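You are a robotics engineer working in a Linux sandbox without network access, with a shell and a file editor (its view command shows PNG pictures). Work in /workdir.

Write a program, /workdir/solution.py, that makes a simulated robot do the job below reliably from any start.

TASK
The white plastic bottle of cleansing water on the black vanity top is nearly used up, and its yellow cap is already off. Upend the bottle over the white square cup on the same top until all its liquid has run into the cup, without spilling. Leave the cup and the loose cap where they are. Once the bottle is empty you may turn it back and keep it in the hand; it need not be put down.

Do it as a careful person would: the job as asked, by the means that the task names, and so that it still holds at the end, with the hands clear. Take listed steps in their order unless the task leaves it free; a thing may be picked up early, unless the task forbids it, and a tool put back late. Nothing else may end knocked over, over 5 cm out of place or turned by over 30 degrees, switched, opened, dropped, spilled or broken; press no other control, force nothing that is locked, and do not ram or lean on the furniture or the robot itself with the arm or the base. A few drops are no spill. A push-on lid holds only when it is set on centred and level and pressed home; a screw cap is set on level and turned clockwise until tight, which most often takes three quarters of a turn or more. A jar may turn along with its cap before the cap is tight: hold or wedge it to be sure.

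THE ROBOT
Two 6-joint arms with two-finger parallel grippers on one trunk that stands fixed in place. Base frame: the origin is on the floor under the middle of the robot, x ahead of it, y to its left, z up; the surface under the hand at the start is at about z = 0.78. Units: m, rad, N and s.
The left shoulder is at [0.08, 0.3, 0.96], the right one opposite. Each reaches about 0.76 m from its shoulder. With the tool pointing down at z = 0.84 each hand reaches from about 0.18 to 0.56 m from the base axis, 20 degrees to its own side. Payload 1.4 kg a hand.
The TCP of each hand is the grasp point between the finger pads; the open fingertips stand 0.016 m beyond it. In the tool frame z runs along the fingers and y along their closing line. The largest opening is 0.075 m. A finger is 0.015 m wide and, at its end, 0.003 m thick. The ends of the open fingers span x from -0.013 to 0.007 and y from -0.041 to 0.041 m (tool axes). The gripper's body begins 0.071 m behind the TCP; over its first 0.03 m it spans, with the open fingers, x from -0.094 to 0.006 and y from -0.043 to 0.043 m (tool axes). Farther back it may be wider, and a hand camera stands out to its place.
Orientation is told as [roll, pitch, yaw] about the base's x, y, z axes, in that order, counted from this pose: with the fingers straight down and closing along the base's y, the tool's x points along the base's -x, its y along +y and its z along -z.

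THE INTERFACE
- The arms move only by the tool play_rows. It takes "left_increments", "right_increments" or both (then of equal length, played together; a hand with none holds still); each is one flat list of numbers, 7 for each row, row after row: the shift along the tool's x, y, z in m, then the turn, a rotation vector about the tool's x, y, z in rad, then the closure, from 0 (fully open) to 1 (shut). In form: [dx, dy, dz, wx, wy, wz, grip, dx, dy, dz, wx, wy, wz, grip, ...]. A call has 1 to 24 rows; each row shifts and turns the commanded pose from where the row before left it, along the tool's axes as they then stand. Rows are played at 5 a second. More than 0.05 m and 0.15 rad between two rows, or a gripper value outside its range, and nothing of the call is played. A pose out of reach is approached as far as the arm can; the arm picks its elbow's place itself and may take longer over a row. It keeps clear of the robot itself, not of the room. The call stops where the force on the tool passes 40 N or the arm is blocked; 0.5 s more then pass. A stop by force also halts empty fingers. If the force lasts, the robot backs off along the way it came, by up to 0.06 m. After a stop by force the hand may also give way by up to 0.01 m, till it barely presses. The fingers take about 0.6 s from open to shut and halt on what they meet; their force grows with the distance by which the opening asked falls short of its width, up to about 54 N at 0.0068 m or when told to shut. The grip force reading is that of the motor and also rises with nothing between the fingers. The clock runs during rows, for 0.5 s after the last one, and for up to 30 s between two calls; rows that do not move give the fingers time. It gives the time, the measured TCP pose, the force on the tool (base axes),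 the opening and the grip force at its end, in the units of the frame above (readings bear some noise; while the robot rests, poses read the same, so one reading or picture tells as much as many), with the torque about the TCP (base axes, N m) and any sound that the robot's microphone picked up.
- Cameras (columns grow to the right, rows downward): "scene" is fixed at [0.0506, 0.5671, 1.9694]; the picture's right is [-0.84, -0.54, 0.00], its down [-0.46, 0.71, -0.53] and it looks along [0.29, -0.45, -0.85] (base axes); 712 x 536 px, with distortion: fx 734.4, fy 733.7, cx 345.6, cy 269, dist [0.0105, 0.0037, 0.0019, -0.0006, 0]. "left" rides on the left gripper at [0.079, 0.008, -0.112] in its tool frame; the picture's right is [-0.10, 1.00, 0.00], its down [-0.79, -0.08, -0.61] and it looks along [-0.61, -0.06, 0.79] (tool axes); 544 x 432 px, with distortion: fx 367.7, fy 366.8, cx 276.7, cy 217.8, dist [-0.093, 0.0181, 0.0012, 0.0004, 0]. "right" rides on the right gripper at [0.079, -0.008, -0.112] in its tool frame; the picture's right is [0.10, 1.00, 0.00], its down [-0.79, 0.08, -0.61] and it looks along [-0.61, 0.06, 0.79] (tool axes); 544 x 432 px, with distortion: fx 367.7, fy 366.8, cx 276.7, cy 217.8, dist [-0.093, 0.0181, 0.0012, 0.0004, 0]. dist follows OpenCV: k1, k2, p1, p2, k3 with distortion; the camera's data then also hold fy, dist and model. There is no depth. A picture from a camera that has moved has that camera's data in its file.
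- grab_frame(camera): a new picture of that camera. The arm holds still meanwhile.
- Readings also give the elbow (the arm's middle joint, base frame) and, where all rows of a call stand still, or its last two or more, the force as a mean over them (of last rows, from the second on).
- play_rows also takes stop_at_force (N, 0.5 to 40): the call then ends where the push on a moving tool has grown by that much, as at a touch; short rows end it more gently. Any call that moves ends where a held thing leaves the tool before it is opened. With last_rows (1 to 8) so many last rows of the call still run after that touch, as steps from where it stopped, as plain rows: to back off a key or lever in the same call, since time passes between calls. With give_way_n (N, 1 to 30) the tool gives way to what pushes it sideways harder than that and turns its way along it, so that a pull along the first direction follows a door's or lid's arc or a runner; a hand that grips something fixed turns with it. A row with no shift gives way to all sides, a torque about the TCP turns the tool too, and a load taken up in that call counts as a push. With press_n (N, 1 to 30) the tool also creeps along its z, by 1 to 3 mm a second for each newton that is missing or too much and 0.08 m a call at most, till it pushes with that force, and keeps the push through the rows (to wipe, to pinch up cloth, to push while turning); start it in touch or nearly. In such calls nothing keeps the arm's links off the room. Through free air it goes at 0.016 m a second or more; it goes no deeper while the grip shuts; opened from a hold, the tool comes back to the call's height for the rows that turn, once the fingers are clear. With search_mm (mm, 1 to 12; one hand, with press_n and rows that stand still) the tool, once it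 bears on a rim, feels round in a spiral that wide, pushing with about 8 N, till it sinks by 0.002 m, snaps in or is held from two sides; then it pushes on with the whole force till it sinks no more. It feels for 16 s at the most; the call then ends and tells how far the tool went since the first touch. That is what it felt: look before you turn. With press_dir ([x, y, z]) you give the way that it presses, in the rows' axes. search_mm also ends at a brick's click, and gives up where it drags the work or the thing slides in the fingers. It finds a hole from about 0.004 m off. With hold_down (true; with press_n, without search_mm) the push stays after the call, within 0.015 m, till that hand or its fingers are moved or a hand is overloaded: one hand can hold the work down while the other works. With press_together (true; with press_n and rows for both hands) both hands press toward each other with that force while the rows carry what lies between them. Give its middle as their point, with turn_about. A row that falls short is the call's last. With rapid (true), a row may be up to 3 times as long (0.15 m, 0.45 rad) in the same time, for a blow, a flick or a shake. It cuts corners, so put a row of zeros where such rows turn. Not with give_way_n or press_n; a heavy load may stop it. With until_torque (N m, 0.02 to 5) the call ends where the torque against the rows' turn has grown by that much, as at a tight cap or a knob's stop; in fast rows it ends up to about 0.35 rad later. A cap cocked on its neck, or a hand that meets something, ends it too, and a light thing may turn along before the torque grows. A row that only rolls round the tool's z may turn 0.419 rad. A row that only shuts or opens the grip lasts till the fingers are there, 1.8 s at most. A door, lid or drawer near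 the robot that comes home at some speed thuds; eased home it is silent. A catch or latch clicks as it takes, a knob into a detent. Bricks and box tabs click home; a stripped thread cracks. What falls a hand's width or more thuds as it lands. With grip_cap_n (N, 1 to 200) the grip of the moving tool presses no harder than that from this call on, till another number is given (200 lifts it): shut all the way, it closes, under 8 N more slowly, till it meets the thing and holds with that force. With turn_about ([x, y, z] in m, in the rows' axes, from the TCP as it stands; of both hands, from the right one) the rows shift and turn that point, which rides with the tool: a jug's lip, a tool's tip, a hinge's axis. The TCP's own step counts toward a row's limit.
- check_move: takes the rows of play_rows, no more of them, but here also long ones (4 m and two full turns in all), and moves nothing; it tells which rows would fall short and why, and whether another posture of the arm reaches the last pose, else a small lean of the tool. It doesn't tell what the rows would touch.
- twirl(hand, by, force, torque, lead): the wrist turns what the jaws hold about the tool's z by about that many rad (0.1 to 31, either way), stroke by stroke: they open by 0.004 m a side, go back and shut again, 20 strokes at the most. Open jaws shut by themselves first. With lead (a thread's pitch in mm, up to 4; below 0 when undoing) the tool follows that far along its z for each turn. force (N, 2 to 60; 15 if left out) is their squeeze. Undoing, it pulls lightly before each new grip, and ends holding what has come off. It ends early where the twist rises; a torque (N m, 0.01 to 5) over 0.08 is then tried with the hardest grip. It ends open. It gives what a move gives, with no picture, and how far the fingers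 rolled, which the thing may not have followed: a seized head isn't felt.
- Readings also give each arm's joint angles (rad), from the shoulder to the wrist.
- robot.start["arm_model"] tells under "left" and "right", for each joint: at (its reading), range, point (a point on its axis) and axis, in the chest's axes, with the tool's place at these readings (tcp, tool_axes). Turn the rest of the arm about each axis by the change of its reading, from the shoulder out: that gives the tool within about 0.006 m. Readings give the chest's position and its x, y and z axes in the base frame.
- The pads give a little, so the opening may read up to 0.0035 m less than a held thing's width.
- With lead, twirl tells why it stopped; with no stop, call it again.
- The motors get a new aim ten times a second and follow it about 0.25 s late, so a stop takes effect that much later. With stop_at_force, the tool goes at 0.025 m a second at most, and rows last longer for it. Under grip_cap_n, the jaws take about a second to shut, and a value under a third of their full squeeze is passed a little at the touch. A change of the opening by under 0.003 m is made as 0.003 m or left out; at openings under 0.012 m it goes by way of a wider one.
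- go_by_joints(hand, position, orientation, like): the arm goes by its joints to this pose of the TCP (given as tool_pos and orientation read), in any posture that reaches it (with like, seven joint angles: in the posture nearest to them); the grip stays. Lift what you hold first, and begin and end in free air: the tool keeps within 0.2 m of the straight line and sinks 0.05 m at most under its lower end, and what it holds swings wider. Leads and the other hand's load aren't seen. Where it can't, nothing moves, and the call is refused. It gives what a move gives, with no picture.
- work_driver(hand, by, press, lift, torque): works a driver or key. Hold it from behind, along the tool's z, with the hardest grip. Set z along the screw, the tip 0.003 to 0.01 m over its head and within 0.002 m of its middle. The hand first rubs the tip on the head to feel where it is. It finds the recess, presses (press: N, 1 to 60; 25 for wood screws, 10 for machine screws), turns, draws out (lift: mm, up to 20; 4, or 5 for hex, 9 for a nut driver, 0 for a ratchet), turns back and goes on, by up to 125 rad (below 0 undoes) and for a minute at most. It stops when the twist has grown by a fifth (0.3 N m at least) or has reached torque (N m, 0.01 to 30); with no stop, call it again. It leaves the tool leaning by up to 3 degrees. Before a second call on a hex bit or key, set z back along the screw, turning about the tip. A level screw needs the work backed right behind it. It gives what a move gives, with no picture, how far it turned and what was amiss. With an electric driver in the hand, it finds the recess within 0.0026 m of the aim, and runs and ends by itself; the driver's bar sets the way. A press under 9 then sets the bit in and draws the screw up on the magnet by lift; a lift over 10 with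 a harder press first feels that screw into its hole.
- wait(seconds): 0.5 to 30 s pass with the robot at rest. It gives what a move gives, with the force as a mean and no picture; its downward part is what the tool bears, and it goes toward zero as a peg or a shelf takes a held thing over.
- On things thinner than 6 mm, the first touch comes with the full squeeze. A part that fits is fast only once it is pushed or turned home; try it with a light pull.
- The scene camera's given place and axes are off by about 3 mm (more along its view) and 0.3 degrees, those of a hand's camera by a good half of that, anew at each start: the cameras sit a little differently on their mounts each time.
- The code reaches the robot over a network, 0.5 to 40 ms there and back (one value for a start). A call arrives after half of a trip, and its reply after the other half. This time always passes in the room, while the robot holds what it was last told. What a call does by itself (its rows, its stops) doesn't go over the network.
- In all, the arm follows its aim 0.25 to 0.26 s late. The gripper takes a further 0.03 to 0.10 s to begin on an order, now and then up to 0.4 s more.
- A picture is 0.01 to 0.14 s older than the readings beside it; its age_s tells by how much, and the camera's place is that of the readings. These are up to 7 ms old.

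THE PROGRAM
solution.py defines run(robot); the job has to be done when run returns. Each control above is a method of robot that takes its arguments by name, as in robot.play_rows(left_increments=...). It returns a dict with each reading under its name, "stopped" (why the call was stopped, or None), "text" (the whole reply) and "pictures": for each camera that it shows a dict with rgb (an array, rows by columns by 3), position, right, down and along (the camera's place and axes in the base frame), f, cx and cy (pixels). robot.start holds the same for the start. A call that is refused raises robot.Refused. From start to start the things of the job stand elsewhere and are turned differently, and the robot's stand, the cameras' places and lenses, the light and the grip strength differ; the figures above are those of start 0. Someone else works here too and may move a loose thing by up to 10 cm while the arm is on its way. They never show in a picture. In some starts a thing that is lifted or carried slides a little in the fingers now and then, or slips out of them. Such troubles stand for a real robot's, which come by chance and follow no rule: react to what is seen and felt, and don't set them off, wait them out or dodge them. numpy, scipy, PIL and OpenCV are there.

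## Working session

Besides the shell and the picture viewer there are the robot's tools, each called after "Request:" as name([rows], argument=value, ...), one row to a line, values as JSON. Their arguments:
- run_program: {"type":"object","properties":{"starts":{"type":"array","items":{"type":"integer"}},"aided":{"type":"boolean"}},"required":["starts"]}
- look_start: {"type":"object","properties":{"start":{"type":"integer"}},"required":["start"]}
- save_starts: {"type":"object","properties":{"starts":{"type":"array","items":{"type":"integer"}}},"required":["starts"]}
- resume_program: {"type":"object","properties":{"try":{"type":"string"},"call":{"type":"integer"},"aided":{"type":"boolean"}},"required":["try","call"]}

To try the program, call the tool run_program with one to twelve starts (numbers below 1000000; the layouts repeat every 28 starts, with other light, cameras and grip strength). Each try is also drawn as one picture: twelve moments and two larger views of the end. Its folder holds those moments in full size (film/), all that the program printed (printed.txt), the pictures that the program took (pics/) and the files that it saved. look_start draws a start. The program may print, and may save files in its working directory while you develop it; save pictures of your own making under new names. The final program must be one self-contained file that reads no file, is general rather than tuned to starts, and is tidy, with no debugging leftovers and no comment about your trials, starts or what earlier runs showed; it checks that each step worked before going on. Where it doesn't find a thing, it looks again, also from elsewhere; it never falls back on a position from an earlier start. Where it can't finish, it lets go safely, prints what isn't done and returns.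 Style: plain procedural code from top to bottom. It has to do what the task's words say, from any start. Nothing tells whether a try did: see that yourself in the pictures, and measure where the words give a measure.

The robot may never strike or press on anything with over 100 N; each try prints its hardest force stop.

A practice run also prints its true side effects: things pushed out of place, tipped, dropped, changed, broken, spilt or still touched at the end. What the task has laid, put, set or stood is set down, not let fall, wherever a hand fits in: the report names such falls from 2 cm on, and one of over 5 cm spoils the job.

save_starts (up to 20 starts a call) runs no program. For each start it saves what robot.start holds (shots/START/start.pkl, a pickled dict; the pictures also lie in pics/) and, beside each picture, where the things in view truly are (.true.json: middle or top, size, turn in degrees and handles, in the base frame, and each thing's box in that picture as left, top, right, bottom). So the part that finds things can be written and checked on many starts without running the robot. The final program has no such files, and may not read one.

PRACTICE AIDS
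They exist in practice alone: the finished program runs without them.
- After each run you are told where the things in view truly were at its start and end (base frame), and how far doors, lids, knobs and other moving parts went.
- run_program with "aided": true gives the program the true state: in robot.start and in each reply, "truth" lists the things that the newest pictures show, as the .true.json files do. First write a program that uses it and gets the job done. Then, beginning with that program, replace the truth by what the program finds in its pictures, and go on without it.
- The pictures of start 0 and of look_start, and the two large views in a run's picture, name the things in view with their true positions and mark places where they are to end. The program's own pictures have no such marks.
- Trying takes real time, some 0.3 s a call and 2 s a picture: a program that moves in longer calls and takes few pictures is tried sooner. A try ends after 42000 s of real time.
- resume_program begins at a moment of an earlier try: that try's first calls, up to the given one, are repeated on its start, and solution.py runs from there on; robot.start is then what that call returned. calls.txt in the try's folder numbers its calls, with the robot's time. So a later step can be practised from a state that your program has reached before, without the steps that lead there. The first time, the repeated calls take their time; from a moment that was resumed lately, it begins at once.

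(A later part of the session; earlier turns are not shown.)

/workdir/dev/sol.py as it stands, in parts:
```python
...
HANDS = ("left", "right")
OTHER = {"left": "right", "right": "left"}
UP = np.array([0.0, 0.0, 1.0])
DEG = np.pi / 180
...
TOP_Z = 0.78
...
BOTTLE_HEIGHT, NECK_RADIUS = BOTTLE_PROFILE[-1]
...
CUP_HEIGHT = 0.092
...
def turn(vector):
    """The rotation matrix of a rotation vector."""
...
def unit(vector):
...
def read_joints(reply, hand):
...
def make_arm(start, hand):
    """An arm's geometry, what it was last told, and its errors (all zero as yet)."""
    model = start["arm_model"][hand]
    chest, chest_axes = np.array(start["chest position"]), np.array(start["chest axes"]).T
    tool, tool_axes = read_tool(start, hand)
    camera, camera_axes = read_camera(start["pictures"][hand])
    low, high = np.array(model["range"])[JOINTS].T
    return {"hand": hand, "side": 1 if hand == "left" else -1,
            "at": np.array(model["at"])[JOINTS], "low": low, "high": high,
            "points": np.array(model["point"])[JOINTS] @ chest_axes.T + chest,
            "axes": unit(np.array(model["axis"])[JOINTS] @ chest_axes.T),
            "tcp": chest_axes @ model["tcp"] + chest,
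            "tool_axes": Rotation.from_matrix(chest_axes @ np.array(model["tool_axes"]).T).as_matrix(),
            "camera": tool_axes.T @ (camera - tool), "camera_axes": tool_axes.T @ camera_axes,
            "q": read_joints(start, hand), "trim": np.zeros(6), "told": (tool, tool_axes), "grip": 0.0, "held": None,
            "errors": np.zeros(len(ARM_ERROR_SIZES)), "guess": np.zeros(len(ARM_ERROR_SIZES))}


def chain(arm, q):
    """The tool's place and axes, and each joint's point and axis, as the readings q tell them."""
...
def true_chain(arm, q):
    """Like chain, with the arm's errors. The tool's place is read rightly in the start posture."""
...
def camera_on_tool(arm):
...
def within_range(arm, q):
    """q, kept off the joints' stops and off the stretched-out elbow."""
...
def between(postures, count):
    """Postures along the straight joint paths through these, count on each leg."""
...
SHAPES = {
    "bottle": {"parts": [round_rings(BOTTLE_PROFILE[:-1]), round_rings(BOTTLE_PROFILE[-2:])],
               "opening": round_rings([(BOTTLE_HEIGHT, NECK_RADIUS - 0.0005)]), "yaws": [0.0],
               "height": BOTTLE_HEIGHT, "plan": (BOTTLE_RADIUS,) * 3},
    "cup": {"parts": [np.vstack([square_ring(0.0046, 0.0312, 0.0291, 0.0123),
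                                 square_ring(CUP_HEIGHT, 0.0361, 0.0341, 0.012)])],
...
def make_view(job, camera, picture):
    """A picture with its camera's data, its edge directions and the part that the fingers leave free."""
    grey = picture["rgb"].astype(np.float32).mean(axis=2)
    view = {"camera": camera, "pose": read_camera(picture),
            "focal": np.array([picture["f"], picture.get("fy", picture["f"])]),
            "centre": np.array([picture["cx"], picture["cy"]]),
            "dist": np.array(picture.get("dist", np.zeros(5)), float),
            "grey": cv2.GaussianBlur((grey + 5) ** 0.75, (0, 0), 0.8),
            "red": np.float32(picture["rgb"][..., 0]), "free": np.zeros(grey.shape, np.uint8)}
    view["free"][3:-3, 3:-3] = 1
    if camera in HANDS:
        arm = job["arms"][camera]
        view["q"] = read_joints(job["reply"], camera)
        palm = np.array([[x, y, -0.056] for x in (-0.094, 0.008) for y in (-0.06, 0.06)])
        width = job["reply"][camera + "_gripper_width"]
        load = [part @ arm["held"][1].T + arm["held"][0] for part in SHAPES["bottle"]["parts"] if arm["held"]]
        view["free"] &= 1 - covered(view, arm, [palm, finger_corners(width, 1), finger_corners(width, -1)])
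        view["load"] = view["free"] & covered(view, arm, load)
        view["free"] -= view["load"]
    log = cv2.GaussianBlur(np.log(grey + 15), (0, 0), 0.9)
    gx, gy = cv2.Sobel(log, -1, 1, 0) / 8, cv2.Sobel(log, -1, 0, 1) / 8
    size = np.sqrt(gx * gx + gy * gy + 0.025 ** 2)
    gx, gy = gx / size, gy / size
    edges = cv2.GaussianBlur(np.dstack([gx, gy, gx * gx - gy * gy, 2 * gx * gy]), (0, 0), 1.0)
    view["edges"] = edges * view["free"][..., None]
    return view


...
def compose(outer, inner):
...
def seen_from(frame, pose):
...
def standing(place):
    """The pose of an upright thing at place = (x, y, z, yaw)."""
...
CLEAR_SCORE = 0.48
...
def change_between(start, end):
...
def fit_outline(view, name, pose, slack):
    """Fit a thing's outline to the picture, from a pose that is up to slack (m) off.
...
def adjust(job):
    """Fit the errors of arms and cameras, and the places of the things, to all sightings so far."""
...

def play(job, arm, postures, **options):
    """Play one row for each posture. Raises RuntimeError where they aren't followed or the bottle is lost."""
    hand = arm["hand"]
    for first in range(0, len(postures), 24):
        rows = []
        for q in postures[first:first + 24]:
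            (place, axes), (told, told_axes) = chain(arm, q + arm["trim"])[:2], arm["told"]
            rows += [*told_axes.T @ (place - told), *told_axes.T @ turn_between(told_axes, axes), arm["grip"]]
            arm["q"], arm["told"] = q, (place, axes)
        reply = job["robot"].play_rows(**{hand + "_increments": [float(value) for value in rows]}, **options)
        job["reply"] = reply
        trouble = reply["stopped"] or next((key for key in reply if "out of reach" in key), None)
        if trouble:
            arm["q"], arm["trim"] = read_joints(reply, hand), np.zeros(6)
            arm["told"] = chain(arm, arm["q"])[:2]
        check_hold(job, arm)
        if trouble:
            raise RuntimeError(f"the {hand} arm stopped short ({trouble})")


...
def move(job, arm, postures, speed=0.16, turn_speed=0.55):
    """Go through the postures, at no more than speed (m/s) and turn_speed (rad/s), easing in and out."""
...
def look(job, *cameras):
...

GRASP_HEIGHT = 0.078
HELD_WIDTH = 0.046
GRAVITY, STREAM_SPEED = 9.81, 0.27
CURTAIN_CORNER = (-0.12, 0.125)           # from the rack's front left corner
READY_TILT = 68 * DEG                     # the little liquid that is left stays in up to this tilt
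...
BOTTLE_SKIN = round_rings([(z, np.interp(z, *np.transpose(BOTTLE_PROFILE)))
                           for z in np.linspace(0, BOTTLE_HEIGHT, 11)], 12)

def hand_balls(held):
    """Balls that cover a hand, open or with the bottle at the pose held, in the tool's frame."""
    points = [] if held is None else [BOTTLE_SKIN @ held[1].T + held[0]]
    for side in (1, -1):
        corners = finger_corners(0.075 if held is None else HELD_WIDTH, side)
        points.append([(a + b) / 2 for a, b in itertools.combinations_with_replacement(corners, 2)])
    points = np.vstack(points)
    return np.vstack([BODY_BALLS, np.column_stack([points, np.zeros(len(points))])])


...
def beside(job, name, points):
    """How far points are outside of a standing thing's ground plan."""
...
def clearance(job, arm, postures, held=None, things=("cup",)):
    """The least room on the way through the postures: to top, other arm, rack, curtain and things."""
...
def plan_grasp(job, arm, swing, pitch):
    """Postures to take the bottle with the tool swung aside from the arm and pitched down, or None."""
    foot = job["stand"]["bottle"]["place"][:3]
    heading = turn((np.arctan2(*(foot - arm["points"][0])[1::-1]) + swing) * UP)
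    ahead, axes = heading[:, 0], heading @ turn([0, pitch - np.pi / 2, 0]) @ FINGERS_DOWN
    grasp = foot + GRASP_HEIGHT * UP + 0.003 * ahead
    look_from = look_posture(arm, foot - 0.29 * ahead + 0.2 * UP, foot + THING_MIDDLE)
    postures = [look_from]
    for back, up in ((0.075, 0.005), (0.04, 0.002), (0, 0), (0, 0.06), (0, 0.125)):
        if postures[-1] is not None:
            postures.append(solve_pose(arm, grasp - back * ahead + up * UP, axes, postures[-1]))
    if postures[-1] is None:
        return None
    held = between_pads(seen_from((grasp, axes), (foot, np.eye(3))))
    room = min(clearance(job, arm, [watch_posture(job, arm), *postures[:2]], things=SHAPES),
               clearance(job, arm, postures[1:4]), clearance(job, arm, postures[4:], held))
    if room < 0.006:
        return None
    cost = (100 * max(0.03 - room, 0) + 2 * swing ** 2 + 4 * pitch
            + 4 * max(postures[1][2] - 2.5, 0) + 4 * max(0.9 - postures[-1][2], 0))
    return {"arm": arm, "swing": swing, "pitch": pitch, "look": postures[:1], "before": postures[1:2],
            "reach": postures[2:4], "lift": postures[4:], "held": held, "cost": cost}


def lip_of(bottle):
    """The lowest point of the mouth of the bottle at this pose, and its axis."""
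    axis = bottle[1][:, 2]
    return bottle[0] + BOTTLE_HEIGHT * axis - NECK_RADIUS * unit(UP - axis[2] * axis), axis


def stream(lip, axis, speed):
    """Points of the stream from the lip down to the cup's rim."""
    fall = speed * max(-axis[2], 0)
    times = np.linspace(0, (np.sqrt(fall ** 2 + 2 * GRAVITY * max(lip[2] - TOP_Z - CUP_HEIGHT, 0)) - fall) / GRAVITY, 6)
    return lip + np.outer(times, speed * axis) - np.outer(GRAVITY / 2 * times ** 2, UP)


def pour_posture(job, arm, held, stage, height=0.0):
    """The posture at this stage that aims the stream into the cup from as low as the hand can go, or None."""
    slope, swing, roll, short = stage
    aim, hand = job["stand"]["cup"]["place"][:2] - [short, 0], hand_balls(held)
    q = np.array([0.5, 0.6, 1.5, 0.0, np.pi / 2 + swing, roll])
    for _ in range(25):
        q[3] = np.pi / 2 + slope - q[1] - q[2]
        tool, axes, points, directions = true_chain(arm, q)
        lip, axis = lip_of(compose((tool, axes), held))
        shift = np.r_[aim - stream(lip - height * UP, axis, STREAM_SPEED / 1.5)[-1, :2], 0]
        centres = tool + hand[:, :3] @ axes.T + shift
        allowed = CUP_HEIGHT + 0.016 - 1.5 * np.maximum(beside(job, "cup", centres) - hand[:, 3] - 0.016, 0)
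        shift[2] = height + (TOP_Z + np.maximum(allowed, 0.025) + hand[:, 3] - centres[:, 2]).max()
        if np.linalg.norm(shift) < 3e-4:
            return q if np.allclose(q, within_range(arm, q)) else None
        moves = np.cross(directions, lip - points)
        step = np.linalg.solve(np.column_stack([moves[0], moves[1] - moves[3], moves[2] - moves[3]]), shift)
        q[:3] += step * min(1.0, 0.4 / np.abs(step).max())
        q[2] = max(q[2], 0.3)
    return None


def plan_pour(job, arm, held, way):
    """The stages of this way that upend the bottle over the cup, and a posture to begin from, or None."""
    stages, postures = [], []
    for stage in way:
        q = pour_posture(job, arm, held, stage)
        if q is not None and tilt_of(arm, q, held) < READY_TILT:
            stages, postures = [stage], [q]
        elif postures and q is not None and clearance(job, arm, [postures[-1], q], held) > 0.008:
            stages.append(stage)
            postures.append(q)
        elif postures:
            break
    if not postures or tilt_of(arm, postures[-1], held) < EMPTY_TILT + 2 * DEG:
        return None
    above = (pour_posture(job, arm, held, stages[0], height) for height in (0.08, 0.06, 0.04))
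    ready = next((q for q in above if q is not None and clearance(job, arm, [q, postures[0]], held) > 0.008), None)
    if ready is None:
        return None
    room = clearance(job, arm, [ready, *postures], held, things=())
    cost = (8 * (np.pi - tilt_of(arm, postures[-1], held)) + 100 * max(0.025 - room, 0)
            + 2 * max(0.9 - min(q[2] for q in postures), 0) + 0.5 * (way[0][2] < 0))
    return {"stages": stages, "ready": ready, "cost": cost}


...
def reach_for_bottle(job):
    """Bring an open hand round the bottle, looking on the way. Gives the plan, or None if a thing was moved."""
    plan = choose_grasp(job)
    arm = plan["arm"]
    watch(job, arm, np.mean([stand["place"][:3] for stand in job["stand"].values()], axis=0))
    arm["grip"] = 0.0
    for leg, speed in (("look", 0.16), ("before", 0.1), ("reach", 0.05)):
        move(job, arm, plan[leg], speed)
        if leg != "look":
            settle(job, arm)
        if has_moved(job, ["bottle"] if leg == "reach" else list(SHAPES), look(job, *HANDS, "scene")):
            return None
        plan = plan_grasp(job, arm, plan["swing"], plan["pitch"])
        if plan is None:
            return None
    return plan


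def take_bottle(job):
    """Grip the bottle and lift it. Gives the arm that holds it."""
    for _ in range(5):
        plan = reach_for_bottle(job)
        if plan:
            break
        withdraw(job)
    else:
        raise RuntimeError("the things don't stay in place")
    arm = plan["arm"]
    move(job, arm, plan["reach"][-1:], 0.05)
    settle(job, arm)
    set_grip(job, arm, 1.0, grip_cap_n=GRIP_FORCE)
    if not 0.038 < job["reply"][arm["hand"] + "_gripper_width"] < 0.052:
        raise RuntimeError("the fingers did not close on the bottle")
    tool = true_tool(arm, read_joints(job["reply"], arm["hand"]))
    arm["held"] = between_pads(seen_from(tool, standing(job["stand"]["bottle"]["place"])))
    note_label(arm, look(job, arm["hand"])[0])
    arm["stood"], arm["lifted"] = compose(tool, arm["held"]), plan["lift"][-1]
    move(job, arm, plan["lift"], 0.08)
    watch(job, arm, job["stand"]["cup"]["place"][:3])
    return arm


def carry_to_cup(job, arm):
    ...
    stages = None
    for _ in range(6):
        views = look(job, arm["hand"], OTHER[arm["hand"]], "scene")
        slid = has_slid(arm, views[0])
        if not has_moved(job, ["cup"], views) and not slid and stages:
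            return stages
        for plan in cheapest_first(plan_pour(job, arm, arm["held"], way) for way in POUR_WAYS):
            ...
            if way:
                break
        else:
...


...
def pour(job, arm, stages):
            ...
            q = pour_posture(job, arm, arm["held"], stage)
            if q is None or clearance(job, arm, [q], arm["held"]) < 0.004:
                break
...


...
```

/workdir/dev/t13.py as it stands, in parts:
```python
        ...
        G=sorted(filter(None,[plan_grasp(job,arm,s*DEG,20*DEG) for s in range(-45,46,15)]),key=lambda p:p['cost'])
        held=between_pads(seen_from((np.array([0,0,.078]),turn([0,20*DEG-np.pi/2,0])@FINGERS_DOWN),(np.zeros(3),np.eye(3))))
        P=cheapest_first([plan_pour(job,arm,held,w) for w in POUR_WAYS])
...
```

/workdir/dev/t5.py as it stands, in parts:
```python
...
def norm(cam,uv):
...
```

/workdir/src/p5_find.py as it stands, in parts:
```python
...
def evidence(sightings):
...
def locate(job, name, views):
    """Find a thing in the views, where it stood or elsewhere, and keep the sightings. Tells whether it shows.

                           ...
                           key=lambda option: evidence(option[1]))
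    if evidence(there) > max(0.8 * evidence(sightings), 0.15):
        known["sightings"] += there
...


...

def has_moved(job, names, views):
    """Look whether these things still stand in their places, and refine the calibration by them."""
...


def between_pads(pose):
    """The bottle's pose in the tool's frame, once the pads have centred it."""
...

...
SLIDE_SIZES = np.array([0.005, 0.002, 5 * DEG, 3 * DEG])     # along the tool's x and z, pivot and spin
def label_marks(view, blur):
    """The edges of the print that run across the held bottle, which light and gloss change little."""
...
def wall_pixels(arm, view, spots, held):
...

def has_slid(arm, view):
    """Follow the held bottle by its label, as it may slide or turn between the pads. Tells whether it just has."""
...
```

```bash
cd /workdir; python - <<'E'
def sub(p,*pairs):
    s=open(p).read()
    for a,b in pairs:
        assert a in s,(p,a)
        s=s.replace(a,b)
    open(p,'w').write(s)
def cut(p,a,b,new):
    s=open(p).read();i=s.index(a);j=s.index(b,i) if b else len(s);open(p,'w').write(s[:i]+new+s[j:])
sub('src/p1_head.py',('''"q": read_joints(start, hand), "trim": np.zeros(6), "told": (tool, tool_axes), "grip": 0.0, "held": None,''',
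'''"q": read_joints(start, hand), "trim": np.zeros(6), "drag": np.zeros(6), "told": (tool, tool_axes),
            "grip": 0.0, "held": None,'''))
sub('src/p2_vision.py',('''        view["free"] -= view["load"]
''',''),('''    view["edges"] = edges * view["free"][..., None]
''','''    view["edges"] = edges * view["free"][..., None]
    view["free"] -= view["load"]
'''),('''"free": np.zeros(grey.shape, np.uint8)}''','''"free": np.zeros(grey.shape, np.uint8), "load": 0}'''))
sub('src/p4_motion.py',('''def play(job''','''FRICTION = np.array([0.002, 0.011, 0, 0, 0.003, 0])      # how far each joint rests short of its aim (rad)


def play(job'''),('''            (place, axes), (told, told_axes) = chain(arm, q + arm["trim"])[:2], arm["told"]
''','''            arm["drag"] = np.clip(arm["drag"] + np.clip((q - arm["q"]) / 0.003, -1, 1), -1, 1)
            (place, axes), (told, told_axes) = chain(arm, q + arm["trim"] + FRICTION * arm["drag"])[:2], arm["told"]
'''),('''            arm["q"], arm["trim"] = read_joints(reply, hand), np.zeros(6)''','''            arm["q"], arm["trim"], arm["drag"] = read_joints(reply, hand), np.zeros(6), np.zeros(6)'''))
cut('src/p5_find.py','def has_moved','def between_pads','''def has_moved(job, views, needed=None):
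    """Look whether the things still stand in their places. The hands may hide any but the needed one."""
    before = dict(job["stand"])
    for name in before:
        if not locate(job, name, views) and name == needed:
            raise RuntimeError(f"the {name} is no longer in sight")
    adjust(job)
    return any(np.linalg.norm(job["stand"][name]["place"][:2] - old["place"][:2]) > 0.008
               for name, old in before.items())


''')
sub('src/p5_find.py',("max(0.8 * evidence(sightings), 0.15)","max(0.8 * evidence(sightings), 0.1)"))
cut('src/p5_find.py','def has_slid',None,'''def slid(held, slide):
    """The bottle's pose in the tool's frame after a slide, given in units of SLIDE_SIZES."""
    x, z, pivot, spin = slide * SLIDE_SIZES
    return compose(compose(([x, 0, z], turn([0, pivot, 0])), held), (np.zeros(3), turn(spin * UP)))


def slide_by_label(arm, view):
    """The slide that lays the label of the first picture over this one, or None where too little print shows."""
    first_view, spots, first_held = arm["label"]

    def read(marks, slide):
        pixels = wall_pixels(arm, view, spots, slid(first_held, slide))
        return cv2.remap(marks, pixels[None], None, cv2.INTER_LINEAR)[0]

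    def misses(slide):
        return np.r_[read(now, slide) - first, slide - arm["slide"]]

    guesses = [arm["slide"] + [x, 0, pivot, 0] for x in np.arange(-4, 4.1, 0.25) for pivot in np.arange(-4, 4.1, 0.5)]
    for blur in (4.0, 2.5, 1.3):
        first, now = read(label_marks(first_view, blur), np.zeros(4)), label_marks(view, blur)
        origin = min(guesses, key=lambda slide: np.linalg.norm(misses(slide))) - 1
        best = origin + least_squares(lambda step: misses(origin + step), np.ones(4), diff_step=0.01).x
        guesses = [best, arm["slide"]]
    arm["fit"] = np.corrcoef(first, read(now, best))[0, 1]
    return best if np.corrcoef(first, read(now, best))[0, 1] > 0.6 else None


def slide_by_outline(arm, view):
    """The slide as the bottle's outline shows it. That is less exact, so only clear changes count."""
    camera, first_held = camera_on_tool(arm), arm["label"][2]
    fit = fit_outline({**view, "free": view["free"] + view["load"]}, "bottle", seen_from(camera, arm["held"]), 0.012)
    if fit is None or fit["score"] < CLEAR_SCORE:
        return arm["slide"]

    def misses(step):
        seen = seen_from(camera, slid(first_held, arm["slide"] + step))
        return np.r_[step / 2, fit["rows"] @ change_between(fit["pose"], seen) + fit["rest"]]

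    step = least_squares(misses, np.zeros(4)).x
    return arm["slide"] + step * (np.abs(step) * SLIDE_SIZES > [0.01, 0.006, 4 * DEG, np.inf])


def has_slid(arm, view):
    """Follow the held bottle, which may slide or turn between the pads. Tells whether it just has."""
    before, slide = arm["held"], slide_by_label(arm, view)
    arm["slide"] = slide_by_outline(arm, view) if slide is None else slide
    arm["held"] = between_pads(slid(arm["label"][2], arm["slide"]))
    return np.linalg.norm(change_between(before, arm["held"]) * [1, 1, 1, 0.1, 0.1, 0.1]) > 0.004
''')
p='src/p6_plan.py'
sub(p,('GRASP_HEIGHT = 0.078\n','GRASP_HEIGHT = 0.078\nGRASP_DEPTH = -0.003                      # how far the TCP goes beyond the bottle\'s axis\n'),
('GRAVITY, STREAM_SPEED = 9.81, 0.27\n','LIP_LEAD = 0.007                          # the lip stays this far short of the cup\'s middle\n'),
('0.003 * ahead\n','GRASP_DEPTH * ahead\n'),
('for z in np.linspace(0, BOTTLE_HEIGHT, 11)], 12)','for z in np.r_[0:0.08:0.016, 0.08:BOTTLE_HEIGHT:10j]], 20)'),
('''        points.append([(a + b) / 2 for a, b in itertools.combinations_with_replacement(corners, 2)])
''','''        points.append([(a + b) / 2 for a, b in itertools.combinations_with_replacement(corners, 2)])
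        points.append(between(corners[[0, 3, 4, 5]], 6))
'''))
cut(p,'def lip_of','def plan_pour','''def lip_of(bottle):
    """The lowest point of the mouth of the bottle at this pose, and its axis."""
    axis = bottle[1][:, 2]
    return bottle[0] + BOTTLE_HEIGHT * axis - NECK_RADIUS * unit(UP - axis[2] * axis), axis


def pour_posture(job, arm, held, stage, height=0.0):
    """The posture at this stage with the lip over the cup, as low as the hand can go, or None.

    The liquid leaves the lip as a fan of drops, so the hand keeps closest to the rim while it runs.
    """
    slope, swing, roll, short = stage
    aim, hand = job["stand"]["cup"]["place"][:3] - [short, 0, 0], hand_balls(held)
    q = np.array([0.5, 0.6, 1.5, 0.0, np.pi / 2 + swing, roll])
    for _ in range(25):
        q[3] = np.pi / 2 + slope - q[1] - q[2]
        tool, axes, points, directions = true_chain(arm, q)
        lip, axis = lip_of(compose((tool, axes), held))
        shift = np.r_[(aim - LIP_LEAD * axis - lip)[:2], 0]
        centres = tool + hand[:, :3] @ axes.T + shift
        gap = np.interp(np.arccos(axis[2]) / DEG, [72, 90, 112, 132], [0.018, 0.007, 0.007, 0.014])
        allowed = CUP_HEIGHT + gap - 1.5 * np.maximum(beside(job, "cup", centres) - hand[:, 3] - gap, 0)
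        shift[2] = height + (TOP_Z + np.maximum(allowed, 0.025) + hand[:, 3] - centres[:, 2]).max()
        if np.linalg.norm(shift) < 3e-4:
            return q if np.allclose(q, within_range(arm, q)) else None
        moves = np.cross(directions, lip - points)
        step = np.linalg.solve(np.column_stack([moves[0], moves[1] - moves[3], moves[2] - moves[3]]), shift)
        q[:3] += step * min(1.0, 0.4 / np.abs(step).max())
        q[2] = max(q[2], 0.3)
    return None


''')
sub(p,('''clearance(job, arm, [postures[-1], q], held) > 0.008:''','''clearance(job, arm, [postures[-1], q], held) > 0.004:'''))
p='src/p7_steps.py'
sub(p,('''has_moved(job, ["bottle"] if leg == "reach" else list(SHAPES), look(job, *HANDS, "scene"))''','''has_moved(job, look(job, *HANDS, "scene"), None if leg == "reach" else "bottle")'''),
('''seen_from(tool, standing(job["stand"]["bottle"]["place"])))''','''seen_from(tool, standing(job["stand"].pop("bottle")["place"])))'''),
('''        slid = has_slid(arm, views[0])
        if not has_moved(job, ["cup"], views) and not slid and stages:
''','''        changes = has_slid(arm, views[0]), has_moved(job, views, "cup" if stages else None)
        if stages and not any(changes):
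'''),('arm["held"]) < 0.004:','arm["held"]) < 0.003:'))
E
cat > dev/x3.py <<'E'

def extra(job):
    arm=next(a for a in job['arms'].values() if a['held'])
    move(job,arm,[arm['lifted']],.1)
    look(job,OTHER[arm['hand']],'scene')
E
./mk.sh; sed -i 's/np.array(\[0,0,.078\])/np.array([-.003,0,.078])/' dev/t13.py; cd dev; python t21.py n 014_start{36,44}; cd ..; python dev/t13.py 16 17; python dev/t13.py 7 8;python dev/t13.py 26 27; cat dev/sol.py dev/dbg.py dev/x3.py > solution.py
```

```text
014_start36 3685 min [0.  0.  0.  0.  0.2] max [0.  7.3 0.  0.  4. ] last [0.  1.1 0.  0.  3.5] 0.31
014_start44 3627 min [-0.4 -1.1 -3.  -7.8  8.3] max [ 1.1  0.3 -0.3 -0.8  9.1] last [-0.4 -1.1 -3.  -7.2  8.4] 0.17
16 [0.62 0.08] [0.53 0.03]  | l G1 -45:4.5 P 62:4.3t150 54:4.4t148 (8) CTrue | r G0  P 62:4.3t150 54:4.4t148 (8) 1.2
7 [ 0.51 -0.03] [0.65 0.08]  | l G7 0:2.9 P 46:6.0t139 52:6.5t137 (3) CTrue | r G7 0:3.0 P  (0) 1.2
26 [0.45 0.06] [0.64 0.13]  | l G7 -30:3.6 P 46:5.7t139 52:6.7t144 (4) CTrue | r G7 0:2.9 P  (0) 1.1
```

```bash
cd /workdir && wc -l src/*.py dev/dbg.py dev/x3.py && cat src/p1_head.py src/p2_vision.py
```

```text
  152 src/p1_head.py
  274 src/p2_vision.py
   73 src/p3_calib.py
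   83 src/p4_motion.py
  182 src/p5_find.py
  167 src/p6_plan.py
  191 src/p7_steps.py
   82 dev/dbg.py
    5 dev/x3.py
 1209 total
"""Empty the bottle of cleansing water into the square cup.

1. Both hand cameras look over the vanity top. Their pictures calibrate the arms, whose
   joint readings are some degrees off, and show where the bottle and the cup stand.
2. One hand takes the bottle from the side, just under its shoulder.
3. It carries the bottle to the cup and upends it slowly, with the lip low over the cup
   and the gripper above the stream. It lets it drain, turns it back and draws away.
"""
import itertools

import cv2
import numpy as np
from scipy.ndimage import maximum_filter
from scipy.optimize import least_squares
from scipy.spatial.distance import cdist
from scipy.spatial.transform import Rotation

HANDS = ("left", "right")
OTHER = {"left": "right", "right": "left"}
UP = np.array([0.0, 0.0, 1.0])
DEG = np.pi / 180

# The things (m). Their own frames have the origin in the middle of the foot and z up.
TOP_Z = 0.78
BOTTLE_PROFILE = [(0.0, 0.0203), (0.003, 0.0238), (0.007, 0.0245), (0.086, 0.0245),
                  (0.093, 0.023), (0.1116, 0.0113), (0.125, 0.0113)]    # height, radius
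BOTTLE_HEIGHT, NECK_RADIUS = BOTTLE_PROFILE[-1]
BOTTLE_RADIUS = 0.0245
CUP_HEIGHT = 0.092
SEARCH_X, SEARCH_Y = (0.28, 0.82), (-0.36, 0.36)


# ---------------------------------------------------------------- kinematics

JOINTS = [0, 1, 3, 4, 5, 6]               # the six of the seven listed joints that move
FINGERS_DOWN = np.diag([-1.0, 1.0, -1.0])


def turn(vector):
    """The rotation matrix of a rotation vector."""
    return Rotation.from_rotvec(vector).as_matrix()


def turn_between(start, end):
    """The rotation vector that takes the axes start to the axes end."""
    return Rotation.from_matrix(end @ start.T).as_rotvec()


def unit(vector):
    return vector / np.linalg.norm(vector, axis=-1, keepdims=True)


def read_tool(reply, hand):
    axes = Rotation.from_euler("xyz", reply[hand + "_orientation"]).as_matrix() @ FINGERS_DOWN
    return np.array(reply[hand + "_tool_pos"]), axes


def read_joints(reply, hand):
    return np.array(reply[hand + "_joint angles"])[JOINTS]


def read_camera(picture):
    axes = np.column_stack([picture["right"], picture["down"], picture["along"]])
    return np.array(picture["position"]), Rotation.from_matrix(axes).as_matrix()


def make_arm(start, hand):
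    """An arm's geometry, what it was last told, and its errors (all zero as yet)."""
    model = start["arm_model"][hand]
    chest, chest_axes = np.array(start["chest position"]), np.array(start["chest axes"]).T
    tool, tool_axes = read_tool(start, hand)
    camera, camera_axes = read_camera(start["pictures"][hand])
    low, high = np.array(model["range"])[JOINTS].T
    return {"hand": hand, "side": 1 if hand == "left" else -1,
            "at": np.array(model["at"])[JOINTS], "low": low, "high": high,
            "points": np.array(model["point"])[JOINTS] @ chest_axes.T + chest,
            "axes": unit(np.array(model["axis"])[JOINTS] @ chest_axes.T),
            "tcp": chest_axes @ model["tcp"] + chest,
            "tool_axes": Rotation.from_matrix(chest_axes @ np.array(model["tool_axes"]).T).as_matrix(),
            "camera": tool_axes.T @ (camera - tool), "camera_axes": tool_axes.T @ camera_axes,
            "q": read_joints(start, hand), "trim": np.zeros(6), "drag": np.zeros(6), "told": (tool, tool_axes),
            "grip": 0.0, "held": None,
            "errors": np.zeros(len(ARM_ERROR_SIZES)), "guess": np.zeros(len(ARM_ERROR_SIZES))}


def chain(arm, q):
    """The tool's place and axes, and each joint's point and axis, as the readings q tell them."""
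    axes, shift = np.eye(3), np.zeros(3)
    points, directions = np.zeros((6, 3)), np.zeros((6, 3))
    for i, step in enumerate(turn(arm["axes"] * (q - arm["at"])[:, None])):
        points[i], directions[i] = axes @ arm["points"][i] + shift, axes @ arm["axes"][i]
        axes = axes @ step
        shift = points[i] - axes @ arm["points"][i]
    return axes @ arm["tcp"] + shift, axes @ arm["tool_axes"], points, directions


# Likely sizes of an arm's errors: joint offsets, shift of the whole arm, shift and turn
# of its camera on the mount, and sag (rad for each m that the shoulder reaches out).
ARM_ERROR_SIZES = np.r_[np.array([0.6, 0.6, 0.6, 3.5, 3.0, 3.5]) * DEG, [0.002] * 3,
                        [0.0015] * 3, [0.2 * DEG] * 3, 0.015]
SCENE_ERROR_SIZES = np.r_[[0.004] * 3, [0.3 * DEG] * 3]


def true_chain(arm, q):
    """Like chain, with the arm's errors. The tool's place is read rightly in the start posture."""
    errors = arm["errors"]
    if arm.get("shift_of") is not errors:
        arm["shift_of"] = errors
        arm["shift"] = arm["tcp"] - chain(arm, arm["at"] + errors[:6])[0] + errors[6:9]
    offsets = errors[:6].copy()
    offsets[1] += errors[15] * 0.25 * (np.sin(q[1]) - np.sin(arm["at"][1]))
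    tool, axes, points, directions = chain(arm, q + offsets)
    return tool + arm["shift"], axes, points + arm["shift"], directions


def true_tool(arm, q):
    return true_chain(arm, q)[:2]


def camera_on_tool(arm):
    return arm["camera"] + arm["errors"][9:12], turn(arm["errors"][12:15]) @ arm["camera_axes"]


def within_range(arm, q):
    """q, kept off the joints' stops and off the stretched-out elbow."""
    q = np.clip(q, arm["low"] + 0.06, arm["high"] - 0.06)
    q[2] = max(q[2], 0.5)
    return q


def solve_pose(arm, place, axes, q):
    """Joint readings near q that truly put the tool at this pose, or None."""
    for _ in range(40):
        tool, tool_axes, points, directions = true_chain(arm, q)
        miss = np.r_[place - tool, 0.2 * turn_between(tool_axes, axes)]
        if np.linalg.norm(miss) < 1e-4:
            return q
        jacobian = np.hstack([np.cross(directions, tool - points), 0.2 * directions]).T
        step = np.linalg.solve(jacobian.T @ jacobian + 1e-5 * np.eye(6), jacobian.T @ miss)
        q = within_range(arm, q + step * min(1.0, 0.4 / np.abs(step).max()))
    return None


def raised(arm, q, height):
    tool, axes = true_tool(arm, q)
    return solve_pose(arm, tool + height * UP, axes, q)


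def between(postures, count):
    """Postures along the straight joint paths through these, count on each leg."""
    legs = [np.linspace(a, b, count, endpoint=False) for a, b in zip(postures, postures[1:])]
    return np.vstack([*legs, postures[-1]])


# ---------------------------------------------------------------- outlines in pictures

def round_rings(profile, count=40):
    angles = np.arange(count) * 2 * np.pi / count
    return np.array([[r * np.cos(a), r * np.sin(a), z] for z, r in profile for a in angles])


def square_ring(z, half_x, half_y, corner):
    """A rectangle with rounded corners."""
    angles = (np.arange(24) + 0.5) * np.pi / 12
    x, y = np.cos(angles), np.sin(angles)
    return np.column_stack([np.sign(x) * (half_x - corner) + corner * x,
                            np.sign(y) * (half_y - corner) + corner * y, np.full(24, z)])


# Each shape: the corners of its convex parts, the inner edge of its opening, the yaws in which
# it looks different, and its height and ground plan (half sides and corner radius).
SHAPES = {
    "bottle": {"parts": [round_rings(BOTTLE_PROFILE[:-1]), round_rings(BOTTLE_PROFILE[-2:])],
               "opening": round_rings([(BOTTLE_HEIGHT, NECK_RADIUS - 0.0005)]), "yaws": [0.0],
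               "height": BOTTLE_HEIGHT, "plan": (BOTTLE_RADIUS,) * 3},
    "cup": {"parts": [np.vstack([square_ring(0.0046, 0.0312, 0.0291, 0.0123),
                                 square_ring(CUP_HEIGHT, 0.0361, 0.0341, 0.012)])],
            "opening": square_ring(CUP_HEIGHT, 0.0322, 0.0302, 0.0082), "yaws": np.arange(0, 90, 15) * DEG,
            "height": CUP_HEIGHT, "plan": (0.0361, 0.0341, 0.012)},
}


def finger_corners(width, side):
    """The corners of one finger, in the tool's frame."""
    corners = np.array([[-0.005, 0.001, 0.018], [0.007, 0.001, 0.018], [0.007, 0.012, -0.02],
                        [-0.035, 0.004, -0.005], [-0.065, 0.01, -0.026], [-0.094, 0.0, -0.047],
                        [-0.094, 0.02, -0.05], [-0.045, 0.026, -0.05], [0.007, 0.03, -0.05],
                        [0.007, 0.0, -0.05]])
    return (corners + [0, width / 2, 0]) * [1, side, 1]


def to_pixels(view, points):
    """Where points, given in the camera's frame, show in its picture."""
    depth = np.maximum(points[..., 2], 0.01)
    x, y = points[..., 0] / depth, points[..., 1] / depth
    k1, k2, p1, p2, k3 = view["dist"]
    r = np.minimum(x * x + y * y, 1.6)
    bent = [x * k + 2 * p1 * x * y + p2 * (r + 2 * x * x), y * k + p1 * (r + 2 * y * y) + 2 * p2 * x * y]
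    return np.stack(bent, axis=-1) * view["focal"] + view["centre"]


def covered(view, arm, parts):
    """The pixels of a hand's picture that these convex parts, given in the tool's frame, hide."""
    mask = np.zeros_like(view["free"])
    for corners in parts:
        pixels = to_pixels(view, (corners - arm["camera"]) @ arm["camera_axes"])
        cv2.fillConvexPoly(mask, cv2.convexHull(pixels.astype(np.int32)), 1)
    return cv2.dilate(mask, np.ones((13, 13), np.uint8))


def make_view(job, camera, picture):
    """A picture with its camera's data, its edge directions and the part that the fingers leave free."""
    grey = picture["rgb"].astype(np.float32).mean(axis=2)
    view = {"camera": camera, "pose": read_camera(picture),
            "focal": np.array([picture["f"], picture.get("fy", picture["f"])]),
            "centre": np.array([picture["cx"], picture["cy"]]),
            "dist": np.array(picture.get("dist", np.zeros(5)), float),
            "grey": cv2.GaussianBlur((grey + 5) ** 0.75, (0, 0), 0.8),
            "red": np.float32(picture["rgb"][..., 0]), "free": np.zeros(grey.shape, np.uint8), "load": 0}
    view["free"][3:-3, 3:-3] = 1
    if camera in HANDS:
        arm = job["arms"][camera]
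        view["q"] = read_joints(job["reply"], camera)
        palm = np.array([[x, y, -0.056] for x in (-0.094, 0.008) for y in (-0.06, 0.06)])
        width = job["reply"][camera + "_gripper_width"]
        load = [part @ arm["held"][1].T + arm["held"][0] for part in SHAPES["bottle"]["parts"] if arm["held"]]
        view["free"] &= 1 - covered(view, arm, [palm, finger_corners(width, 1), finger_corners(width, -1)])
        view["load"] = view["free"] & covered(view, arm, load)
    log = cv2.GaussianBlur(np.log(grey + 15), (0, 0), 0.9)
    gx, gy = cv2.Sobel(log, -1, 1, 0) / 8, cv2.Sobel(log, -1, 0, 1) / 8
    size = np.sqrt(gx * gx + gy * gy + 0.025 ** 2)
    gx, gy = gx / size, gy / size
    edges = cv2.GaussianBlur(np.dstack([gx, gy, gx * gx - gy * gy, 2 * gx * gy]), (0, 0), 1.0)
    view["edges"] = edges * view["free"][..., None]
    view["free"] -= view["load"]
    return view


def view_pose(job, view):
    """Where the camera truly was, by the present calibration."""
    if view["camera"] == "scene":
        errors = job["scene_errors"]
        return view["pose"][0] + errors[:3], turn(errors[3:]) @ view["pose"][1]
    arm = job["arms"][view["camera"]]
    return compose(true_tool(arm, view["q"]), camera_on_tool(arm))


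def compose(outer, inner):
    return outer[0] + outer[1] @ inner[0], outer[1] @ inner[1]


def seen_from(frame, pose):
    return frame[1].T @ (pose[0] - frame[0]), frame[1].T @ pose[1]


def standing(place):
    """The pose of an upright thing at place = (x, y, z, yaw)."""
    return place[:3], turn(place[3] * UP)


def walk_hull(view, corners, pose, step):
    """Points along the outline of a convex part, their outward normals, and the outline in pixels."""
    def pixels_of(points):
        return to_pixels(view, points @ pose[1].T + pose[0])

    seen = corners @ pose[1].T + pose[0]
    hull = cv2.convexHull(np.float32(seen[:, :2] / np.maximum(seen[:, 2:], 0.01)), returnPoints=False).ravel()
    loop = corners[np.r_[hull, hull[0]]]
    border = pixels_of(loop)
    way = np.r_[0, np.cumsum(np.linalg.norm(np.diff(border, axis=0), axis=1))]
    count = int(np.clip(way[-1] / step, 4, 400))
    stations = (np.arange(count) + 0.5) * way[-1] / count
    behind, points, ahead = [np.column_stack([np.interp((stations + d) % way[-1], way, c) for c in loop.T])
                             for d in (-0.7, 0.0, 0.7)]
    tangents = pixels_of(ahead) - pixels_of(behind) + 1e-9
    return points, unit(tangents[:, ::-1] * [1, -1]), np.float32(border)


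def outline(view, name, pose, step):
    """A thing's edges at a pose in the camera's frame: points on it, and normals from light to dark."""
    def depth_inside(points, border):
        pixels = to_pixels(view, points @ pose[1].T + pose[0]).tolist()
        return np.array([cv2.pointPolygonTest(border, pixel, True) for pixel in pixels])

    parts = [walk_hull(view, corners, pose, step) for corners in SHAPES[name]["parts"]]
    edges = []
    for part in parts:
        keep = np.ones(len(part[0]), bool)
        for other in parts:
            if other is not part:
                keep &= depth_inside(part[0], other[2]) < -0.5
        edges.append((part[0][keep], part[1][keep]))
    opening = SHAPES[name]["opening"]
    if unit(pose[1] @ opening.mean(axis=0) + pose[0]) @ pose[1][:, 2] < -0.25:
        points, normals, _ = walk_hull(view, opening, pose, step)
        keep = np.max([depth_inside(points, part[2]) for part in parts], axis=0) > 2.0
        edges.append((points[keep], -normals[keep]))
    return np.vstack([e[0] for e in edges]), np.vstack([e[1] for e in edges])


def sample(image, pixels):
    columns = np.clip(pixels[..., 0] + 0.5, 0, image.shape[1] - 1).astype(int)
    rows = np.clip(pixels[..., 1] + 0.5, 0, image.shape[0] - 1).astype(int)
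    return image[rows, columns]


def edge_score(view, points, normals):
    """How well the picture's edges follow an outline: about 0 by chance, 1 at best."""
    nx, ny = normals.T
    wanted = np.column_stack([-0.3 * nx, -0.3 * ny, 0.7 * (nx * nx - ny * ny), 1.4 * nx * ny])
    return np.einsum("...ij,ij->...", sample(view["edges"], to_pixels(view, points)), wanted) / len(normals)


def nearest_edges(view, pixels, normals, reach):
    """The clearest edge across the outline within reach pixels of each point, and a weight for it."""
    offsets = np.arange(-reach - 1, reach + 1.01, 0.5)
    profile = 0
    for aside in (-1, 0, 1):
        spots = np.float32((pixels + aside * normals[:, ::-1] * [1, -1])[:, None] + offsets[:, None] * normals[:, None])
        profile = profile + cv2.remap(view["grey"], spots[..., 0], spots[..., 1], cv2.INTER_LINEAR,
                                      borderMode=cv2.BORDER_REPLICATE) / 3
    drop = profile[:, :-2] - profile[:, 2:]
    strength, offsets = np.maximum(drop, -0.6 * drop), offsets[2:-2]
    before, here, after = strength[:, :-2], strength[:, 1:-1], strength[:, 2:]
    merit = np.sqrt(here) * ((here >= before) & (here > after)) * np.exp(-0.6 * (offsets / reach) ** 2)
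    best = np.arange(len(pixels)), merit.argmax(axis=1)
    bend = np.minimum(before[best] - 2 * here[best] + after[best], -1e-6)
    shifts = offsets[best[1]] + 0.25 * np.clip((before[best] - after[best]) / bend, -1, 1)
    weights = np.clip(here[best] - 0.2, 0, 1) * (merit[best] > 0) * sample(view["free"], pixels)
    return pixels + shifts[:, None] * normals, weights


THING_MIDDLE = np.array([0.0, 0.0, 0.06])
CLEAR_SCORE = 0.48


def nudged(pose, change):
    """A pose, shifted by change[:3] and turned about the thing's middle by change[3:]."""
    axes = turn(change[3:]) @ pose[1]
    return pose[0] + change[:3] + (pose[1] - axes) @ THING_MIDDLE, axes


def change_between(start, end):
    return np.r_[end[0] - start[0] + (end[1] - start[1]) @ THING_MIDDLE, turn_between(start[1], end[1])]


def fit_outline(view, name, pose, slack):
    """Fit a thing's outline to the picture, from a pose that is up to slack (m) off.

    Gives None where too little of it shows, else the fitted pose in the camera's frame, its
    edge score, and the linear misfit (rows @ change + rest, in standard deviations) around it.
    """
    middle = pose[0] + pose[1] @ THING_MIDDLE
    if middle[2] < 0.05:
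        return None
    points, normals = outline(view, name, pose, 3.0)
    points = points @ pose[1].T + pose[0]
    if sample(view["free"], to_pixels(view, points)).mean() < 0.35:
        return None
    distance = np.linalg.norm(middle)
    steps = np.linspace(-slack, slack, 2 * int(slack * view["focal"][0] / distance / 1.5) + 3)
    shifts = np.array([[x, y, 0] + ahead * slack * unit(middle) for x in steps for y in steps for ahead in (-1, 0, 1)])
    scores = edge_score(view, points[::2] + shifts[:, None], normals[::2])
    change = np.r_[shifts[np.argmax(scores - 0.03 * (shifts ** 2).sum(axis=1) / slack ** 2)], 0, 0, 0]
    leeway = np.r_[[2 * slack] * 3, [0.04] * 3] + np.r_[0, 0, 0, 0.1 * np.abs(pose[1][:, 2])]
    for reach in (4, 3, 2, 2):
        now = nudged(pose, change)
        points, normals = outline(view, name, now, 3.0)
        pixels = to_pixels(view, points @ now[1].T + now[0])
        targets, weights = nearest_edges(view, pixels, normals, reach)
        moved = [nudged(now, 1e-5 * e) for e in np.eye(6)]
        slopes = np.column_stack([((to_pixels(view, points @ m[1].T + m[0]) - pixels) * normals).sum(axis=1) / 1e-5
                                  for m in moved])
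        misses, step = ((pixels - targets) * normals).sum(axis=1), np.zeros(6)
        for _ in range(8):
            trust = weights / np.hypot(1, (slopes @ step + misses) / (0.25 * reach))
            step = -np.linalg.lstsq(np.vstack([slopes * trust[:, None], np.diag(1 / leeway)]),
                                    np.r_[misses * trust, change / leeway], rcond=None)[0]
        change = change + step
    pose = nudged(pose, change)
    points = points @ pose[1].T + pose[0]
    shown = sample(view["free"], to_pixels(view, points)).mean()
    if shown < 0.35:
        return None
    basis, rows = np.linalg.qr(slopes * trust[:, None])
    floor = np.r_[[0.0005 + 0.003 * distance] * 2, 0.0005 + 0.008 * distance, [0.01] * 3]
    whiten = np.linalg.inv(np.linalg.cholesky(np.eye(6) + (rows * floor ** 2) @ rows.T))
    return {"view": view, "pose": pose, "shown": shown, "score": edge_score(view, points, normals) / shown,
            "rows": whiten @ rows, "rest": whiten @ basis.T @ ((slopes @ step + misses) * trust)}


def sight(job, views, name, pose, slack):
    """The outlines that clearly show a thing near this pose in the base frame."""
    fits = [fit_outline(view, name, seen_from(view_pose(job, view), pose), slack) for view in views]
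    return [fit for fit in fits if fit and fit["score"] > CLEAR_SCORE]


def misfit(job, sighting, pose):
    """How far a pose in the base frame is from what a fitted outline showed."""
    seen = seen_from(view_pose(job, sighting["view"]), pose)
    return sighting["rows"] @ change_between(sighting["pose"], seen) + sighting["rest"]


def search_top(job, views, name, x_range, y_range):
    """The upright place in this area whose outline the views support best, and that support."""
    cell, tile = 0.004, 12
    xs, ys = [np.arange(np.ceil((high - low) / cell / tile) * tile) * cell + low for low, high in (x_range, y_range)]
    grid = np.stack(np.meshgrid(xs, ys, [TOP_Z], indexing="ij"), axis=-1)[:, :, 0]
    yaws = SHAPES[name]["yaws"]
    support = np.zeros((len(yaws), len(xs), len(ys)))
    for view in views:
        camera = view_pose(job, view)
        scores = np.zeros_like(support)
        for i, j in itertools.product(range(0, len(xs), tile), range(0, len(ys), tile)):
            feet = (grid[i:i + tile, j:j + tile] - camera[0]) @ camera[1]
            foot = feet.mean(axis=(0, 1))
            if foot[2] < 0.08 or not sample(view["free"], to_pixels(view, feet + camera[1][2] * 0.06)).any():
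                continue
            for k, yaw in enumerate(yaws):
                axes = camera[1].T @ turn(yaw * UP)
                points, normals = outline(view, name, (foot, axes), 0.007 * view["focal"][0] / foot[2])
                scores[k, i:i + tile, j:j + tile] = edge_score(view, feet[:, :, None] + points @ axes.T, normals)
        support += np.maximum(maximum_filter(scores, size=(1, 5, 5)) - 0.15, 0) + 0.1 * scores
    k, i, j = np.unravel_index(support.argmax(), support.shape)
    return np.r_[grid[i, j], yaws[k]], support.max()
```

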